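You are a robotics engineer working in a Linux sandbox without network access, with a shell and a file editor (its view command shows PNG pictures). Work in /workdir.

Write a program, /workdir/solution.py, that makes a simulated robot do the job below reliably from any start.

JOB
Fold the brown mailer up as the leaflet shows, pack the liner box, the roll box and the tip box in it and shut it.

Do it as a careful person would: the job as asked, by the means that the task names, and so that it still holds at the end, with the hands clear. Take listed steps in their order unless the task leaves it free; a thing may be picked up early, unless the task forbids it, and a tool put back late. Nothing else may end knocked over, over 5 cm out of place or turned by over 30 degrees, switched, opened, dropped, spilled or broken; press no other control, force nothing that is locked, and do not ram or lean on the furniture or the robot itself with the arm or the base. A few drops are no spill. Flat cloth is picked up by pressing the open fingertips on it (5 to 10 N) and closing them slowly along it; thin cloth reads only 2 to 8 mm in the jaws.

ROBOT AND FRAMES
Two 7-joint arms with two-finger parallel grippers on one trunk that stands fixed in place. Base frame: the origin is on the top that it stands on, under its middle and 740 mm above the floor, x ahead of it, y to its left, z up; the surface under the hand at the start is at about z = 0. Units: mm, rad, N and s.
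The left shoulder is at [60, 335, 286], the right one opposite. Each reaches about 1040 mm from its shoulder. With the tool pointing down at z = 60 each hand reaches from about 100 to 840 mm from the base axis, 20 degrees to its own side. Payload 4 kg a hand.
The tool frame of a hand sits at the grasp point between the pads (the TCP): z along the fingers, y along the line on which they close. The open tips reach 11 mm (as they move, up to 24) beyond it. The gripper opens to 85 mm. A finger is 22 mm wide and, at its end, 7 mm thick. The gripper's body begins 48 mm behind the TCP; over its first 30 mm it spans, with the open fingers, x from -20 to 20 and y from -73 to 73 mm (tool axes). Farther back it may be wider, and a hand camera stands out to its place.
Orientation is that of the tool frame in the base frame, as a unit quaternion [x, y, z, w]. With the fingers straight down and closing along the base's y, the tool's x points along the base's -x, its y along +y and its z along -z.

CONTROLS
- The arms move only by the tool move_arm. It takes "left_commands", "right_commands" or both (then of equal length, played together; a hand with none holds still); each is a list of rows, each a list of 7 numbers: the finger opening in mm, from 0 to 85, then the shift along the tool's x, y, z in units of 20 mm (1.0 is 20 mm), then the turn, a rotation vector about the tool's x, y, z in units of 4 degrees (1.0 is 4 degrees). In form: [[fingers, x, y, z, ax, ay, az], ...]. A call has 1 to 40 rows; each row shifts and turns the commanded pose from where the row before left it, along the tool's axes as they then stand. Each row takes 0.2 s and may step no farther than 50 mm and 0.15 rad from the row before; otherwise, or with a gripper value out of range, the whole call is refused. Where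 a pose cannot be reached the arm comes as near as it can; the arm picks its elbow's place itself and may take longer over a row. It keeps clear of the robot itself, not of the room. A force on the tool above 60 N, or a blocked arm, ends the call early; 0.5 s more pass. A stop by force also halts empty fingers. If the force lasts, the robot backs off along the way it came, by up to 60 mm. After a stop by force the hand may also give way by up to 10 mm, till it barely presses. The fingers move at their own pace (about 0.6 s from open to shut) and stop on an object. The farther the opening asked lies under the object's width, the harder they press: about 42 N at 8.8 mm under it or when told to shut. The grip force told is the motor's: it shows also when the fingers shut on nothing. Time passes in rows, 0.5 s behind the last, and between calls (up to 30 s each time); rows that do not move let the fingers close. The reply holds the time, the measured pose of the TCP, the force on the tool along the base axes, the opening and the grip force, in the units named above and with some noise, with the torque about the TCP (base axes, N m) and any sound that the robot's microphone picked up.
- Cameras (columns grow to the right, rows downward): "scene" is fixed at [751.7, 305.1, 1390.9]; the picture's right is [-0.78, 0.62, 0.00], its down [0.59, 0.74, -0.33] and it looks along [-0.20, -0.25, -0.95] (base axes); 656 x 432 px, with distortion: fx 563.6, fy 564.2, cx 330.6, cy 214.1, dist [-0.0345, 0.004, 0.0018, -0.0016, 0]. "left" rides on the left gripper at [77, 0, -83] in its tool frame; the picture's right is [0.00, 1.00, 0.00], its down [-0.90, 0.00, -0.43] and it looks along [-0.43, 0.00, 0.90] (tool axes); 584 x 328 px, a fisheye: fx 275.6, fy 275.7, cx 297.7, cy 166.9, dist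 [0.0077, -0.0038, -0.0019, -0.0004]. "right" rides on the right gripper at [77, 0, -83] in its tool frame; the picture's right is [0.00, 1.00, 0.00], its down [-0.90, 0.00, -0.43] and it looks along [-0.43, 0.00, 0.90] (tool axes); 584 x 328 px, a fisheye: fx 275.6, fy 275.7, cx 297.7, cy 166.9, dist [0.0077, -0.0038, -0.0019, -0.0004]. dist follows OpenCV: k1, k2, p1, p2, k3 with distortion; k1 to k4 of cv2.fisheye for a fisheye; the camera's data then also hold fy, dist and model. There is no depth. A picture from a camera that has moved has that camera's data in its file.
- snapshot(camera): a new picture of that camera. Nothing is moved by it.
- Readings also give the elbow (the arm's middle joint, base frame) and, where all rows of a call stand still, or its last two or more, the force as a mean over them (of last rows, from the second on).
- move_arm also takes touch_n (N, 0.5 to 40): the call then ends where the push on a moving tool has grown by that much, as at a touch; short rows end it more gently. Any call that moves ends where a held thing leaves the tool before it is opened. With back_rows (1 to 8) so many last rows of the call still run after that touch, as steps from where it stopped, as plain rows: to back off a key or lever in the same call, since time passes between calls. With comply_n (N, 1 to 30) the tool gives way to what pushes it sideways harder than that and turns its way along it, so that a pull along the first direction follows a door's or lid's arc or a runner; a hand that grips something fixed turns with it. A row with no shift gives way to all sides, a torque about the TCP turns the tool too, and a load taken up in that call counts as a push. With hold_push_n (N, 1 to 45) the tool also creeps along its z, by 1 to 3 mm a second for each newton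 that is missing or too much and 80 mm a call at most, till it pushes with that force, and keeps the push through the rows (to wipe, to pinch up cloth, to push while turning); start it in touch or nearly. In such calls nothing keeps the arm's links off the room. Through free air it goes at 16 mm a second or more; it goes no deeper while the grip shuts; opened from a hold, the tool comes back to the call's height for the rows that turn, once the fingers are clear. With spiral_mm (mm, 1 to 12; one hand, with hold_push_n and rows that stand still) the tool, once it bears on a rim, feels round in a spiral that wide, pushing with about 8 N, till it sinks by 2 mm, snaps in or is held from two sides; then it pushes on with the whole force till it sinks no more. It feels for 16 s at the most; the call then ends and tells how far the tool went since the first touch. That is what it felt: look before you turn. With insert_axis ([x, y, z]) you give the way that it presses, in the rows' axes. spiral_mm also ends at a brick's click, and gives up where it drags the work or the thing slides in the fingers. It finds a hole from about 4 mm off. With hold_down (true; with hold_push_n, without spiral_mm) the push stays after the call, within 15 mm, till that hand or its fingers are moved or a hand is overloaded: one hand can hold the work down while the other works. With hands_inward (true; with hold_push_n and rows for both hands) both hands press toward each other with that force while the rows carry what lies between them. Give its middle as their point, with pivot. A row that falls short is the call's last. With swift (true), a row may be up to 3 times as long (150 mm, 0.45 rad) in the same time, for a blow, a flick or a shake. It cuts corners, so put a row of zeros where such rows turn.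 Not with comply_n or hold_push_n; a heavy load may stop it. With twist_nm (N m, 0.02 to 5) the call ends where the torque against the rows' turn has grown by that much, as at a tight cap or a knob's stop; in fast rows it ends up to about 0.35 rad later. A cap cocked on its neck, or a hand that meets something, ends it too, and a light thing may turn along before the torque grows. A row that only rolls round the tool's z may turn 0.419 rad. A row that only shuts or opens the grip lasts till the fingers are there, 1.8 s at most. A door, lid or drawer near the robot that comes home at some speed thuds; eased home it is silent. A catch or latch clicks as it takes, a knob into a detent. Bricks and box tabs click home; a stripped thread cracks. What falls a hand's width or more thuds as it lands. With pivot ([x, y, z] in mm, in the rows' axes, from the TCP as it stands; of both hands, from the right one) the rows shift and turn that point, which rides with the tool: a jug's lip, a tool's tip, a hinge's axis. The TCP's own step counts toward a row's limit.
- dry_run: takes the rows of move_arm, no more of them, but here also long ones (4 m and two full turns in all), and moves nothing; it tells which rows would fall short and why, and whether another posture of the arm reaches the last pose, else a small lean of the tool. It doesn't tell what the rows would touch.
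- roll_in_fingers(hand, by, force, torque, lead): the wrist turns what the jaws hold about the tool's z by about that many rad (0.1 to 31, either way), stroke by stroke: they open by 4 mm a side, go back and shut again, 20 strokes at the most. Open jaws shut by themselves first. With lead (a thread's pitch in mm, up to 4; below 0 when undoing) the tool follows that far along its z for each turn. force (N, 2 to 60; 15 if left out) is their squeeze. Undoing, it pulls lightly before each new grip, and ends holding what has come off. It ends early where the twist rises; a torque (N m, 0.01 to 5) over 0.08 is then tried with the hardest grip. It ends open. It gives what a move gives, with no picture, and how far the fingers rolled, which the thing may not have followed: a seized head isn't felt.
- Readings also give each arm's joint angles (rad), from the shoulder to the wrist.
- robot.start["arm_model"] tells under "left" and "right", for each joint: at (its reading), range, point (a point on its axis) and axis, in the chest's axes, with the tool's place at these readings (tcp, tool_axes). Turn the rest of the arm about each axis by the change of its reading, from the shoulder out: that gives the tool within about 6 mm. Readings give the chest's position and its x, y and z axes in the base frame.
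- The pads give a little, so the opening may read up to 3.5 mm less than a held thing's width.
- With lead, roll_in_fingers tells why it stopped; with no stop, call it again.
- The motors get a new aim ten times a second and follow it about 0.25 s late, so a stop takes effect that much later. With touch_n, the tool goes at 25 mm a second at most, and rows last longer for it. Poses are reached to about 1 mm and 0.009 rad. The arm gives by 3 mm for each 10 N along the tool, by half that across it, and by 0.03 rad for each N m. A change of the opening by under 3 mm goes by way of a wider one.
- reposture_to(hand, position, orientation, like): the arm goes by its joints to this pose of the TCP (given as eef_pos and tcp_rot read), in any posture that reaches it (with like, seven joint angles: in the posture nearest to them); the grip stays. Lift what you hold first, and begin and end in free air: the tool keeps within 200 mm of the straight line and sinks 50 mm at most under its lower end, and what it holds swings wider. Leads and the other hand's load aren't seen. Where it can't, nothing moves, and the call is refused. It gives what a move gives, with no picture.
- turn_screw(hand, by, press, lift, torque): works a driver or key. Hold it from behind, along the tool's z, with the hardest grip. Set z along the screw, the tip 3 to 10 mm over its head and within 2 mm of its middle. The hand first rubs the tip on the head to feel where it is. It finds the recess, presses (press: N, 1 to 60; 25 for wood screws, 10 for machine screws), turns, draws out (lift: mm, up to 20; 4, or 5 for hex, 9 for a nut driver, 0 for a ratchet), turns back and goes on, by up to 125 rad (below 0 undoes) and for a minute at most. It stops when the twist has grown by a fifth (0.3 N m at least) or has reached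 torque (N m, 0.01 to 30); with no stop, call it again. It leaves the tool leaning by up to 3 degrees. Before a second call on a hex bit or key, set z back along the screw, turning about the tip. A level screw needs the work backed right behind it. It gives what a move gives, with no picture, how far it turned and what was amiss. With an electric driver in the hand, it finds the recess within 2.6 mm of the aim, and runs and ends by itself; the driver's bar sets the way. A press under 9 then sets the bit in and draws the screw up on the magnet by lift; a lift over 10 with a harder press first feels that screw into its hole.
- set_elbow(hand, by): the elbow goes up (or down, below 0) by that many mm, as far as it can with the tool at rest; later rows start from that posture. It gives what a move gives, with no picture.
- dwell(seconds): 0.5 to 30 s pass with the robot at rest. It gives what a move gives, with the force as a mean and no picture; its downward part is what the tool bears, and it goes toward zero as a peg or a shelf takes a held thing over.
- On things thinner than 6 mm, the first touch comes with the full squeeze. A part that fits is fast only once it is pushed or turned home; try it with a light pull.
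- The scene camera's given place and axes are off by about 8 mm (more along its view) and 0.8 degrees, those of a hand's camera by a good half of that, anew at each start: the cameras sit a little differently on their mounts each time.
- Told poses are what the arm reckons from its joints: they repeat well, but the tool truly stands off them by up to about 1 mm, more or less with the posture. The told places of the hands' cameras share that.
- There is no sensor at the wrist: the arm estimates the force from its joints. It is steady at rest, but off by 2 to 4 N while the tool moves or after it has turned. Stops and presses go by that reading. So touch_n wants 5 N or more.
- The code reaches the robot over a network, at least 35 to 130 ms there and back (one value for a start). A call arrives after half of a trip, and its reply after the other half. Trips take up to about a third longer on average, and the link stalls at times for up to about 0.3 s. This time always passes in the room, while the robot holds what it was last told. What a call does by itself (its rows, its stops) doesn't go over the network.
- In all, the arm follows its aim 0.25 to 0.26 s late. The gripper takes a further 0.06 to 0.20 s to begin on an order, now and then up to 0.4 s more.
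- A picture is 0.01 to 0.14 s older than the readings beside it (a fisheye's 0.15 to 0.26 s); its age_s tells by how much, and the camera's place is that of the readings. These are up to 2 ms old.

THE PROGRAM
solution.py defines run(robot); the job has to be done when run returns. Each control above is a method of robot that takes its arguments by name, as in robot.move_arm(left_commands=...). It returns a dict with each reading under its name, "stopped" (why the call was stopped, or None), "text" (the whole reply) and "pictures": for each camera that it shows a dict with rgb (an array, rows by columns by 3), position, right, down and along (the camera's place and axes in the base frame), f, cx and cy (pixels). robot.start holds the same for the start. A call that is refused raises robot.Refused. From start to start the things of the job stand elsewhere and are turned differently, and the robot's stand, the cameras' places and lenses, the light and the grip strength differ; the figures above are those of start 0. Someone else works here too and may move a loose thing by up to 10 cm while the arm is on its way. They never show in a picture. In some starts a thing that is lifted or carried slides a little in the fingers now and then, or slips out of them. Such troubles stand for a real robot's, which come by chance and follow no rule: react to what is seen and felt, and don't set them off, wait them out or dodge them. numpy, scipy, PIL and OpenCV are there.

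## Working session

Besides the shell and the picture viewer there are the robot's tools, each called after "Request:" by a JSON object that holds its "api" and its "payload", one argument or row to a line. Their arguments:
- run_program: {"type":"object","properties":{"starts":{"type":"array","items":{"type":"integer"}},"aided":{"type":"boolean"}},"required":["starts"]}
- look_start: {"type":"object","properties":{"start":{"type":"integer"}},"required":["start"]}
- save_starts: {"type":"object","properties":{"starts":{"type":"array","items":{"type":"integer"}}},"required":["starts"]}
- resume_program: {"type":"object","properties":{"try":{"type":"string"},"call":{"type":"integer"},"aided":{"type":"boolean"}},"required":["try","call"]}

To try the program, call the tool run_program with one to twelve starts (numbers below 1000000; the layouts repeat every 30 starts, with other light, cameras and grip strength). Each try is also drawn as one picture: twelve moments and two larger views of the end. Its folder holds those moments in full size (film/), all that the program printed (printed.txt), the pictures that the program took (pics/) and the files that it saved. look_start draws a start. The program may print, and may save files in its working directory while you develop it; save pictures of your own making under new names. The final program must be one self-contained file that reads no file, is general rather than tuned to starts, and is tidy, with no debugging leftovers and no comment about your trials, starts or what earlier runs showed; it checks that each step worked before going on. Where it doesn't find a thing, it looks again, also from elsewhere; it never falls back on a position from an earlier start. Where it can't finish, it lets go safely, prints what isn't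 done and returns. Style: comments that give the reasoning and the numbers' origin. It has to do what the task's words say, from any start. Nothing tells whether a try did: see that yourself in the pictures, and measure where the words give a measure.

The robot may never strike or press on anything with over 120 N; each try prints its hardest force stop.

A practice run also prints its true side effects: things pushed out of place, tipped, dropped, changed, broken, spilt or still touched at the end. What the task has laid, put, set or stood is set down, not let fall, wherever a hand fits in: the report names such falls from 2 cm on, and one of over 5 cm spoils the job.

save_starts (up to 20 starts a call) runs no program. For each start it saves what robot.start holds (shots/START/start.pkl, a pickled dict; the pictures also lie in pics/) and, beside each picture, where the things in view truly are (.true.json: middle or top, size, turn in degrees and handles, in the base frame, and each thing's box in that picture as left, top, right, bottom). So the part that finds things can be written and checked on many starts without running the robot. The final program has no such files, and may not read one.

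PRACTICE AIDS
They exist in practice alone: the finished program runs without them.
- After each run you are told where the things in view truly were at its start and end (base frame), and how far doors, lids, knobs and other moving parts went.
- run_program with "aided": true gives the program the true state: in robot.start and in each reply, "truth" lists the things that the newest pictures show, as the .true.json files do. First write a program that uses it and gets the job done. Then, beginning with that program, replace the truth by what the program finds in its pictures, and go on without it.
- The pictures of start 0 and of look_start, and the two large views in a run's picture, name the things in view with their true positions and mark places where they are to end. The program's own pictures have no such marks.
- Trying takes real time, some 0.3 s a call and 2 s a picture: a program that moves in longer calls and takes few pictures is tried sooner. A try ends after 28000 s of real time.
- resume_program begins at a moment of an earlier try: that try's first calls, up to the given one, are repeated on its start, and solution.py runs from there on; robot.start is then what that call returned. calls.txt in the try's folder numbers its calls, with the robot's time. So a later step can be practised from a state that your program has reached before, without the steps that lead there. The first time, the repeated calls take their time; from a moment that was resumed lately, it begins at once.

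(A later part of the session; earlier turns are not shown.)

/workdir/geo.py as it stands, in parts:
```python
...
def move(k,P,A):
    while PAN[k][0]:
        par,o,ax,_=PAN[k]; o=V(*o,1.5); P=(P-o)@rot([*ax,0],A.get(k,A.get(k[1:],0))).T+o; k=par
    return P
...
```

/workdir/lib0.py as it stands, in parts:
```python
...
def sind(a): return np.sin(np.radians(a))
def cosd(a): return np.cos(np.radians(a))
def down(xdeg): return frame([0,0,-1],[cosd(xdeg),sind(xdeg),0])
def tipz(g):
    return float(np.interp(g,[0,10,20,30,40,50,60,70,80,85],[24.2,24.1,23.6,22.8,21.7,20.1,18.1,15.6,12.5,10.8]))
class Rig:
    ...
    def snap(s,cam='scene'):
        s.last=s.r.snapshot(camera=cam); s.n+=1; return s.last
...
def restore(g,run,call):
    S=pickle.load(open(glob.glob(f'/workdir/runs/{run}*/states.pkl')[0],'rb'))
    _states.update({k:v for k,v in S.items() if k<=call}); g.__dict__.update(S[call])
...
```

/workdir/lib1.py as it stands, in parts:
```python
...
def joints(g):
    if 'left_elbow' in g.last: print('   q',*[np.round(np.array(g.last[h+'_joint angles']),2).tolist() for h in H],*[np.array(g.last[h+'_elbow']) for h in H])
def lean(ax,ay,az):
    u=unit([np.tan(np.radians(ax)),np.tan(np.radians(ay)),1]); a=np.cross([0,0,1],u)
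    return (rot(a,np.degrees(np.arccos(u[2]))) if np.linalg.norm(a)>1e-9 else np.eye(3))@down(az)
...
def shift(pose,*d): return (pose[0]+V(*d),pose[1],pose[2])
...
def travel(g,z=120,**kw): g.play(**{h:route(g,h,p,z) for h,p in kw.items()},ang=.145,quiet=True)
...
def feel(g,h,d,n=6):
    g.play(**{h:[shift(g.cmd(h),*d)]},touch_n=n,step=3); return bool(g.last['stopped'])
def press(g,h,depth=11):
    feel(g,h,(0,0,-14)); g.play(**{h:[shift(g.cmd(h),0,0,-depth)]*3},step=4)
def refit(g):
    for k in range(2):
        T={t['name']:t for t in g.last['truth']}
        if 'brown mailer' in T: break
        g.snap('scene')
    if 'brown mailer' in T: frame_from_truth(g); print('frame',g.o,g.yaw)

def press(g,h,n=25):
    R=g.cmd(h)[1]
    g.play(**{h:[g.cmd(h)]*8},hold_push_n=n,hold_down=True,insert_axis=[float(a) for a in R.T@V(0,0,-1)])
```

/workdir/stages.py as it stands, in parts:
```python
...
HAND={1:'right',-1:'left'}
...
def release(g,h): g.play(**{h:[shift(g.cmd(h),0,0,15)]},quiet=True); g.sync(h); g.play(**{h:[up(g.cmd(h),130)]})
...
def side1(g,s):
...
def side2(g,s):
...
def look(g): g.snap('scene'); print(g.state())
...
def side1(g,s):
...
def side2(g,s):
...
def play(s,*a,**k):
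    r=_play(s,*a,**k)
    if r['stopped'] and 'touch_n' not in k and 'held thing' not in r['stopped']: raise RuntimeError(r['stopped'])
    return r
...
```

Request:
{"api": "resume_program", "payload": {
  "try": "030_start27",
  "call": 78,
  "aided": true
}}

```text
start 27: the program ran to its end; ended at 355 s after 38 calls; force stops 0; side effects: parcel is still touched; picture: runs/032_start27/film.png
truly, at the start (base frame, mm): brown mailer middle [315.0, -7.0, 2.0], turned -126.0 degrees; liner box middle [215.0, 253.0, 8.0], turned -14.0 degrees; brown mailer inside top [318.0, -10.0, 3.0], turned -126.0 degrees; roll box middle [52.0, 146.0, 8.0], turned 5.0 degrees; tip box middle [642.0, -301.0, 8.0], turned 150.0 degrees; brown mailer tuck flap middle [539.0, -169.0, 2.0], turned to -0.0 degrees (shut 90.0, open 0.0); brown mailer right lid wing middle [400.0, -209.0, 2.0], turned to 0.0 degrees (shut 90.0, open 0.0); brown mailer lid middle [467.0, -117.0, 2.0], turned to -0.0 degrees (shut 90.0, open 0.0); brown mailer left inner wall middle [438.0, 164.0, 2.0], turned to -0.0 degrees (shut 90.0, open 0.0); brown mailer left wall top middle [416.0, 133.0, 2.0], turned to -0.0 degrees (shut 90.0, open 0.0); brown mailer left outer wall middle [393.0, 101.0, 2.0], turned to -0.0 degrees (shut 90.0, open 0.0); brown mailer left front ear middle [310.0, 146.0, 2.0], turned to -0.0 degrees (shut 90.0, open 0.0); brown mailer left back ear middle [461.0, 37.0, 2.0], turned to 0.0 degrees (shut 90.0, open 0.0); brown mailer right back ear middle [319.0, -160.0, 2.0], turned to 0.0 degrees (shut 90.0, open 0.0); brown mailer back wall middle [391.0, -63.0, 2.0], turned to -0.0 degrees (shut 90.0, open 0.0); brown mailer left lid wing middle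 [533.0, -25.0, 2.0], turned to 0.0 degrees (shut 90.0, open 0.0)
truly, at the end (base frame, mm): brown mailer middle [344.0, -1.0, 2.0], turned -90.0 degrees; liner box middle [215.0, 253.0, 8.0], turned -14.0 degrees; brown mailer inside top [348.0, -1.0, 3.0], turned -90.0 degrees; roll box middle [52.0, 146.0, 8.0], turned 5.0 degrees; tip box middle [642.0, -301.0, 8.0], turned 150.0 degrees; brown mailer left wall top middle [344.0, 94.0, 73.0], turned to 81.3 degrees (shut 90.0, open 0.0); brown mailer front wall middle [285.0, -1.0, 37.0], turned to 90.5 degrees (shut 90.0, open 0.0); brown mailer right front ear middle [311.0, -97.0, 35.0], turned to 88.7 degrees (shut 90.0, open 0.0); brown mailer left lid wing middle [407.0, 112.0, 130.0], turned to 0.0 degrees (shut 90.0, open 0.0); brown mailer right back ear middle [378.0, -100.0, 37.0], turned to 82.7 degrees (shut 90.0, open 0.0); brown mailer back wall middle [405.0, -2.0, 37.0], turned to 86.6 degrees (shut 90.0, open 0.0); brown mailer left inner wall middle [344.0, 90.0, 39.0], turned to 98.0 degrees (shut 90.0, open 0.0); brown mailer left outer wall middle [344.0, 97.0, 37.0], turned to 89.7 degrees (shut 90.0, open 0.0); brown mailer left front ear middle [312.0, 94.0, 35.0], turned to 89.5 degrees (shut 90.0, open 0.0); brown mailer right outer wall middle [343.0, -135.0, 2.0], turned to 0.1 degrees (shut 90.0, open 0.0); brown mailer left back ear middle [379.0, 93.0, 37.0], turned to 89.5 degrees (shut 90.0, open 0.0)
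truly, parts that move: brown mailer tuck flap turns from 90 (shut) to 0 (open) degrees: -0 at the start, -0.1 to 1.6 on the way, 1.6 at the end; brown mailer right lid wing turns from 90 (shut) to 0 (open) degrees: 0 at the start, 0 to 1.1 on the way, 0.9 at the end; brown mailer lid turns from 90 (shut) to 0 (open) degrees: -0 at the start, -32 to 23.1 on the way, 3.6 at the end; brown mailer left inner wall turns from 90 (shut) to 0 (open) degrees: -0 at the start, -0.1 to 136.9 on the way, 98 at the end; brown mailer left wall top turns from 90 (shut) to 0 (open) degrees: -0 at the start, -0.1 to 82.3 on the way, 81.3 at the end; brown mailer left outer wall turns from 90 (shut) to 0 (open) degrees: -0 at the start, -0.1 to 90.4 on the way, 89.7 at the end; brown mailer left front ear turns from 90 (shut) to 0 (open) degrees: -0 at the start, -21.6 to 150.2 on the way, 89.5 at the end; brown mailer left back ear turns from 90 (shut) to 0 (open) degrees: 0 at the start, -16.2 to 141.8 on the way, 89.5 at the end
```

```bash
cd /workdir; ./lg
```

```text
frame [343. -2. 0.] -90.0
#82  R tip [36.6 -3. 5.2] err [-0.3 -0.2 -4.2] F [4 -7 40] | 
#84 L tip [-68.9 2.3 207.] err [1.1 -0.9 -0.3] F [-3 0 1]  | BW 92 lid 23 TF 2 
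| BW 90 lid 4 
#90 L tip [-73.3 -91.4 109.5] err [1.7 -0.6 0.] F [-1 -2 2]  | 
frame [342. -2. 0.] -90.0
#93 L tip [-262.1 -6.3 -0.3] err [0.9 -0.3 5.7] F [0 1 -1]  | 
#95 L tip [-250.7 -6. -0.1] err [-4.5 0.2 -0.1] F [-2 1 2]  | 
edge 243.6 -0.3000000000000007
#97 L tip [-205.5 -6.3 64.6] err [-2.1 -0.3 2.7] F [-5 0 9]  | LIW 63 LWT 7 
#98 L tip [-261.7 -6.4 7.9] err [0. -0.4 -0.3] F [1 0 2]  | LIW 28 LWT -0 
#99 L tip [-192.3 -6.5 45.] err [-0.2 -0.5 0.3] F [-2 -2 1]  | LIW 56 LOW 11 LWT 10 
#100 L tip [-169.1 -6.2 74.7] err [-0.8 -0.3 0.6] F [-3 -1 0]  | LIW 49 LOW 33 
#101 L tip [-113.2 -6.6 102.2] err [-0. -0.7 0.1] F [-1 -1 2]  | BW 87 LBE 87 LIW 43 LOW 69 LWT 7 
#104 L tip [-89.5 -6.3 86.2] err [-0.9 -0.3 1.1] F [-1 -2 2] gap 70.4 0.1  | LBE 90 LIW 47 LOW 90 
#105 L tip [-84.7 -5.5 37.7] err [0.1 0.5 1.3] F [1 -1 3] gap 30.4 0.6  | LIW 137 LWT 9 
#106 L tip [-92. -5.7 33.6] err [2.4 0.2 1.5] F [5 0 4] gap 14.9 14.2  | LIW 128 LWT 42 
 TEXT stopped in row 4 (left hand): the held thing left the tool; the commanded pose is now the measured one
#108 L tip [-93.9 12.4 23.3] err [1. -5.6 3.7] F [2 3 0] gap 12.1 4.7  | M [0 2 2] y0 LIW 123 LWT 53 
#109 L tip [-95.5 16.1 12.9] err [-0.5 -3.6 2.9] F [-1 -4 10] gap 9.3 7.5  | M [0 2 2] y0 LIW 120 LWT 60 
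#110 L tip [-95.4 16.4 11.9] err [-0.5 -3.4 5.9] F [0 -4 19] gap 9.6 7.4  | M [0 2 2] y0 
 TEXT heard: click, click
#111 L tip [-95.5 16.7 9.7] err [-0.5 -3.1 7.7] F [2 -7 31] gap 9.6 7.5  | M [0 2 2] y0 LIW 99 LWT 81 
#112 dwell 3 l F [3 -7 31] r F [2 -6 41] | M [0 2 2] y0 
| M [0 2 2] y0 
#114 L tip [-94.6 18.9 21.] err [0.5 -1. 1.1] F [-2 -1 1] gap 30.1 0.0  | M [-1 2 2] y0 
#115 L tip [-94.8 -7.2 111.2] err [0.2 -1.1 1.2] F [1 0 1] gap 30.1 0.1  | M [-1 2 2] y0 
| M [-1 2 2] y0 
```

```bash
cd /workdir
cat >> stages.py <<'EOF'
def full(g,**kw):
    "play, and go on to the last pose if only the grip's watch stopped it"
    for k in range(3):
        g.play(**kw)
        if not g.last['stopped']: return
        kw={a:(b[-1:]*2 if a in H else b) for a,b in kw.items()}
def wallpose(s,y,z,t,gap=7): return at((s*95,y,z),lean(0,-t,-90),gap)
def side3(g,s):
    h=HAND[s]; Q=lambda *a:wallpose(s,*a)
    full(g,**{h:[Q(-6,32,0,7)]*2+[Q(8,26,10,7),Q(20,18,20,7),Q(20,18,20,7)]})
    press(g,h,35); look(g)
def thing(g,name):
    for c in(None,'scene','left','right'):
        if c: g.snap(c)
        T={t['name']:t for t in g.last['truth']}
        if name in T: t=T[name]; return g.W.T@(V(*t['centre'])-g.o),t['yaw']-g.yaw,t['size']
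def pick(g,h,name,az0):
    c,yaw,size=thing(g,name); w=size[1]
    az=az0+(yaw-az0+90)%180-90
    P=lambda z,gap:(V(c[0],c[1],z+tipz(w)),down(az),gap)
    travel(g,150,**{h:P(30,w+24)}); joints(g)
    g.play(**{h:[P(5,w+24)]},step=10,quiet=True); g.play(**{h:[P(5,w-6)]*4}); g.play(**{h:[P(120,w-6)]}); return w
def place(g,h,w,x,y,z,tilt,az):
    R=lean(tilt,0,az); P=lambda dz,gap:(V(x,y,z+5+dz)-R[:,2]*tipz(w),R,gap)
    travel(g,150,**{h:P(100,w-6)}); g.play(**{h:[P(12,w-6)]},step=15,quiet=True)
    feel(g,h,(0,0,-16),5); p=g.cmd(h)
    full(g,**{h:[(p[0],p[1],w+6)]*3}); full(g,**{h:[(p[0]-R[:,2]*110,p[1],w+6)]},step=20)
def openlid(g,h):
    L=lambda b:at((0,59+105*cosd(b),72.5+105*sind(b)),lean(0,-5,-90),0,(-11,0,0))
    travel(g,200,**{h:shift(L(90),0,-35,0)}); g.play(**{h:[L(b) for b in range(90,44,-9)]},step=20); look(g)
    g.play(**{h:[L(60),L(80),shift(L(90),0,-30,0)]},step=25); look(g)
EOF
cat > solution.py <<'EOF'
exec(open('/workdir/stages.py').read())
def run(robot):
    g=Rig(robot); restore(g,'032',112); g.play(left=[wallpose(-1,20,14,20)]*2); refit(g); press(g,'left',35)
    release(g,'right'); side1(g,1); side2(g,1); side3(g,1); refit(g)
    full(g,right=[wallpose(1,20,22,20,30)]*3); full(g,right=[wallpose(1,-10,110,10,30)])
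    g.play(right=[(g.cmd('right')[0],g.cmd('right')[1],0)]*3,quiet=True); openlid(g,'right')
    g.play(right=[(V(200,-30,200),down(-90),0)],quiet=True)
    full(g,left=[wallpose(-1,20,22,20,30)]*3); full(g,left=[wallpose(-1,-10,130,10,30)]); refit(g)
    w=pick(g,'left','roll box',-20); place(g,'left',w,-33,4,3,8,-90)
    g.play(left=[(V(-200,-30,200),down(-90),60)],quiet=True)
    w=pick(g,'right','tip box',200); place(g,'right',w,33,4,3,-8,-90)
    g.play(right=[(V(200,-30,200),down(-90),60)],quiet=True)
    w=pick(g,'left','liner box',60); place(g,'left',w,0,0,19,0,180); look(g)
EOF
```

```text
(no output)
```

Request:
{"api": "resume_program", "payload": {
  "try": "032_start27",
  "call": 112,
  "aided": true
}}

```text
start 27: the program crashed; ended at 455 s after 60 calls; force stops 1, the hardest at 83 N; side effects: none; picture: runs/033_start27/film.png
truly, at the start (base frame, mm): brown mailer middle [315.0, -7.0, 2.0], turned -126.0 degrees; liner box middle [215.0, 253.0, 8.0], turned -14.0 degrees; brown mailer inside top [318.0, -10.0, 3.0], turned -126.0 degrees; roll box middle [52.0, 146.0, 8.0], turned 5.0 degrees; tip box middle [642.0, -301.0, 8.0], turned 150.0 degrees; brown mailer tuck flap middle [539.0, -169.0, 2.0], turned to -0.0 degrees (shut 90.0, open 0.0); brown mailer right lid wing middle [400.0, -209.0, 2.0], turned to 0.0 degrees (shut 90.0, open 0.0); brown mailer lid middle [467.0, -117.0, 2.0], turned to -0.0 degrees (shut 90.0, open 0.0); brown mailer left inner wall middle [438.0, 164.0, 2.0], turned to -0.0 degrees (shut 90.0, open 0.0); brown mailer left wall top middle [416.0, 133.0, 2.0], turned to -0.0 degrees (shut 90.0, open 0.0); brown mailer left outer wall middle [393.0, 101.0, 2.0], turned to -0.0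 degrees (shut 90.0, open 0.0); brown mailer left front ear middle [310.0, 146.0, 2.0], turned to -0.0 degrees (shut 90.0, open 0.0); brown mailer left back ear middle [461.0, 37.0, 2.0], turned to 0.0 degrees (shut 90.0, open 0.0); brown mailer right back ear middle [319.0, -160.0, 2.0], turned to 0.0 degrees (shut 90.0, open 0.0); brown mailer back wall middle [391.0, -63.0, 2.0], turned to -0.0 degrees (shut 90.0, open 0.0); brown mailer left lid wing middle [533.0, -25.0, 2.0], turned to 0.0 degrees (shut 90.0, open 0.0)
truly, at the end (base frame, mm): brown mailer middle [276.0, 51.0, 60.0], turned -143.0 degrees; liner box middle [211.0, 279.0, 8.0], turned -17.0 degrees; brown mailer inside top [277.0, 49.0, 56.0], turned -143.0 degrees; roll box middle [52.0, 146.0, 8.0], turned 5.0 degrees; brown mailer front wall middle [294.0, 27.0, 121.0], turned to 91.1 degrees (shut 90.0, open 0.0); brown mailer left wall top middle [394.0, 51.0, 67.0], turned to 93.6 degrees (shut 90.0, open 0.0); brown mailer left front ear middle [370.0, 83.0, 95.0], turned to 89.5 degrees (shut 90.0, open 0.0); brown mailer left inner wall middle [370.0, 77.0, 63.0], turned to 85.8 degrees (shut 90.0, open 0.0); brown mailer left outer wall middle [376.0, 81.0, 63.0], turned to 89.7 degrees (shut 90.0, open 0.0); brown mailer lid middle [355.0, -55.0, 19.0], turned to 3.5 degrees (shut 90.0, open 0.0); brown mailer back wall middle [300.0, 18.0, 5.0], turned to 91.1 degrees (shut 90.0, open 0.0); brown mailer left lid wing middle [446.0, 13.0, 19.0], turned to 0.0 degrees (shut 90.0, open 0.0); brown mailer right wall top middle [242.0, -63.0, 67.0], turned to 85.9 degrees (shut 90.0, open 0.0); brown mailer right front ear middle [218.0, -31.0, 95.0], turned to 89.5 degrees (shut 90.0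, open 0.0); brown mailer right inner wall middle [224.0, -33.0, 63.0], turned to 93.5 degrees (shut 90.0, open 0.0); brown mailer right outer wall middle [218.0, -37.0, 63.0], turned to 89.6 degrees (shut 90.0, open 0.0)
truly, parts that move: brown mailer tuck flap turns from 90 (shut) to 0 (open) degrees: -0 at the start, -23.9 to 1.6 on the way, -19 at the end; brown mailer right lid wing turns from 90 (shut) to 0 (open) degrees: 0 at the start, 0 to 1.4 on the way, 1.2 at the end; brown mailer lid turns from 90 (shut) to 0 (open) degrees: -0 at the start, -40.3 to 23.1 on the way, 3.5 at the end; brown mailer left inner wall turns from 90 (shut) to 0 (open) degrees: -0 at the start, -0.1 to 136.9 on the way, 85.8 at the end; brown mailer left wall top turns from 90 (shut) to 0 (open) degrees: -0 at the start, -0.1 to 94.8 on the way, 93.6 at the end; brown mailer left outer wall turns from 90 (shut) to 0 (open) degrees: -0 at the start, -0.1 to 90.4 on the way, 89.7 at the end; brown mailer left front ear turns from 90 (shut) to 0 (open) degrees: -0 at the start, -0 to 90.2 on the way, 89.5 at the end; brown mailer left back ear turns from 90 (shut) to 0 (open) degrees: 0 at the start, 0 to 90 on the way, 89.5 at the end
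Traceback (most recent call last):
  File "solution.py", line 13, in run
    w=pick(g,'left','liner box',60); place(g,'left',w,0,0,19,0,180); look(g)
                                     ~~~~~^^^^^^^^^^^^^^^^^^^^^^^^^
  File "<string>", line 307, in place
  File "<string>", line 214, in play
RuntimeError: stopped in row 6 (left hand): the force on the tool passed its limit at 83 N (the readings are from after the stop); the commanded pose is now the measured one
```

```bash
cd /workdir; ./lg
```

```text
#113 L tip [-95.7 16.8 10.7] err [-0.6 -2.9 -3.3] F [2 -3 -9] gap 9.3 8.0  | M [-1 2 2] y0 LIW 98 LWT 83 
frame [344. -1. 0.] -90.0
#114 L tip [-94.6 15.3 9.1] err [-0.6 -2.5 -4.9] F [-2 -7 36] gap 9.6 7.9  | LIW 93 LWT 87 
#116  R tip [38.3 -3.7 105.] err [1. 0.1 -1.9] F [-3 -2 -3] | LIW 91 LWT 90 
#118  R tip [263.9 -6.7 -0.4] err [1. -0.7 5.6] F [0 0 0] | LIW 89 LWT 91 
#120  R tip [251.6 -6.6 0.3] err [3.5 0.1 0.4] F [1 -1 1] | M [1 1 2] y0 t1 
edge 244.5 -0.3999999999999986
#122  R tip [204.6 -7.1 63.1] err [0.4 -1. 1.3] F [4 -2 4] | M [0 1 2] y-1 LIW 87 LWT 93 RIW 58 RWT 13 
#123  R tip [261.4 -5.4 8.] err [-0.1 0.6 -0.3] F [-2 -2 1] | M [0 1 2] y-1 RIW 26 RWT 0 
#124  R tip [192.4 -5.9 45.7] err [0.4 0.1 0.9] F [1 -3 0] | M [0 1 3] y-1 t1 RIW 51 ROW 11 RWT 11 
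#125  R tip [169.1 -6.1 74.2] err [0.9 -0.1 0.1] F [1 -2 2] | M [0 1 3] y-1 t1 RIW 47 ROW 32 
#126  R tip [113.4 -6.8 102.7] err [0.3 -0.8 0.6] F [-1 -3 1] | M [0 1 3] y-1 t1 RBE 87 RIW 39 ROW 71 RWT 7 
| M [0 1 3] y-1 t1 
#129  R tip [89.2 -6.8 86.6] err [0.7 -0.8 1.5] F [1 -3 1] gap 70.1 0.2 | M [0 1 2] y-1 t1 RBE 90 RIW 46 ROW 90 RWT 10 
#130  R tip [85.3 -6.1 37.6] err [0.4 0. 1.3] F [-3 -1 1] gap 29.4 1.3 | M [0 1 2] y-1 RIW 137 
#131  R tip [93.2 -5.9 34.3] err [-1.1 0. 2.2] F [-4 0 5] gap 13.9 9.5 | M [0 1 2] y-1 RIW 127 RWT 44 
| M [0 1 2] y-1 
#133  R tip [95.1 16. 19.9] err [0.3 -3.9 1.9] F [1 -8 8] gap 9.6 6.6 | M [0 6 2] y1 LIW 86 LWT 95 RIW 120 RWT 59 
 TEXT heard: click, click
#134  R tip [95. 18.5 9.1] err [0.2 -1.4 -8.9] F [1 -5 33] gap 9.9 7.4 | M [0 6 2] y1 RIW 94 RWT 86 
| M [0 6 2] y1 
frame [350. -1. 0.] -89.0
#136  R tip [94.8 19.5 11.9] err [-0.2 -0.6 -10.1] F [1 -5 6] gap 30.1 0.0 | M [0 1 2] y1 
#137  R tip [94.4 -9.1 98.9] err [-0.5 0.7 -11.2] F [-1 -1 1] gap 30.1 0.0 RESYNC | M [1 0 3] y0 t1 
#140  R tip [0.3 122.6 143.9] err [0.2 0.5 -1.9] F [-1 -3 1] | M [2 -1 2] y-1 t1 BW 85 lid -40 
| M [2 -1 2] y-1 t1 
#142  R tip [-0.2 18.9 175.8] err [-0.2 1.1 -0.7] F [0 -1 0] | M [2 -2 3] y-1 t1 lid -8 
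| M [2 -2 3] y-1 t1 
#145 L tip [-94.6 19.9 10.7] err [0.6 -0.2 -11.3] F [-1 -2 6] gap 30.1 0.1 | M [1 4 2] y0 
#146 L tip [-93.3 -10.1 116.7] err [1.8 -0.3 -13.4] F [0 1 1] gap 30.1 0.0 RESYNC | M [1 4 2] y0 
frame [354. -2. 0.] -89.0
 TEXT left hand out of reach, approached as far as the arm can: row 10 (row 10: joint 4 at its end (1 is at the shoulder); short by 7.0 mm and 0.0 rad)
 q [0.77, 0.13, -0.9, 2.53, 0.19, 0.55, 1.24] [0.01, 0.15, -0.49, 2.11, 0.08, 0.92, 2.6] [100.1 301.9 703.9] [119. -335.9 702.]
 TEXT left hand out of reach, approached as far as the arm can: row 1 (row 1: joint 4 at its end (1 is at the shoulder); short by 8.0 mm and 0.0 rad)
 TEXT left hand out of reach, approached as far as the arm can: row 1 (row 1: joint 4 at its end (1 is at the shoulder); short by 31.0 mm and 0.0 rad)
#149 L tip [-154.4 -299.1 103.6] err [-1.1 0.3 96.] F [-1 1 0] gap 58.0 0.2 RESYNC | 
#150 L tip [-152.3 -299.4 119.4] err [0.9 -0. 0.2] F [0 -1 0] gap 38.1 0.1 | 
#153 L tip [-32. 3.8 6.7] err [1.1 -0.2 3.5] F [1 -2 2] gap 38.1 0.1 | 
#154 L tip [-31.7 3.8 8.5] err [0. 0. 0.] F [1 -1 0] gap 49.9 0.0 | 
#155 L tip [-16.9 3.8 116.9] err [-0.5 -0.1 -0.5] F [1 -1 0] gap 49.9 0.0 | 
 q [-0.61, 0.48, -1.45, 2.1, 0.55, 1.05, 2.01] [-0.06, 0.92, -0.21, 1.3, 0.2, 0.94, 2.43] [209. 448. 662.] [391.9 -356.3 543.1]
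#159 R tip [304.1 282.6 5.] err [0.2 -0.2 0.1] F [-1 -1 1] gap 45.9 22.6 | 
#160 R tip [304. 281.7 119.4] err [0.1 -1. -0.5] F [0 -1 0] gap 45.9 22.2 | 
#163 R tip [33.3 4.5 8.1] err [0.3 0.5 4.2] F [0 1 -1] gap 45.9 22.2 | M [-189 -201 33] y-32 t33 TF -20 
#164 R tip [33.1 4.5 9.3] err [0. 0. 0.] F [0 1 -1] gap 52.4 0.1 | M [-189 -201 33] y-32 t33 
#165 R tip [17.4 4.7 118.] err [-0.4 0.2 -0.2] F [0 1 -1] gap 52.4 0.0 | M [-187 -199 36] y-32 t36 
 TEXT left hand out of reach, approached as far as the arm can: row 22 (row 22: joint 4 at its end (1 is at the shoulder); short by 31.0 mm and 0.0 rad)
 q [-1.2, -0.27, -1.19, 2.53, -0.38, 0.75, 0.6] [0.02, 0.14, -0.47, 2.11, 0.09, 0.91, 2.61] [8. 223. 689.] [116.9 -335.1 703.]
 TEXT left hand out of reach, approached as far as the arm can: row 1 (row 1: joint 4 at its end (1 is at the shoulder); short by 6.0 mm and 0.0 rad)
 TEXT left hand out of reach, approached as far as the arm can: row 1 (row 1: joint 4 at its end (1 is at the shoulder); short by 38.0 mm and 0.0 rad)
#169 L tip [-282. -135.9 124.8] err [1.6 2.4 117.5] F [3 -1 -2] gap 53.6 0.1 RESYNC | M [-166 -163 59] y-32 t76 
 TEXT left hand out of reach, approached as far as the arm can: row 1 (row 1: joint 4 at its end (1 is at the shoulder); short by 4.0 mm and 0.017 rad)
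#170 L tip [-283. -136. 121.8] err [0.6 2.3 2.5] F [4 0 -1] gap 33.5 0.0 | M [-166 -163 59] y-32 t76 
 TEXT stopped in row 6 (left hand): the force on the tool passed its limit at 83 N (the readings are from after the stop); the commanded pose is now the measured one
```

```bash
cd /workdir && ls && wc -l *.py
```

```text
chk.py
geo.py
geo0.py
lay.py
lg
lib0.py
lib1.py
mont.py
pics
runs
shots
solution.py
stages.py
start0
t1.py
tab.py
v
vis.py
    5 chk.py
   66 geo.py
   20 geo0.py
   18 lay.py
   92 lib0.py
   89 lib1.py
   17 mont.py
   13 solution.py
  313 stages.py
   13 t1.py
   12 tab.py
   29 vis.py
  687 total
```

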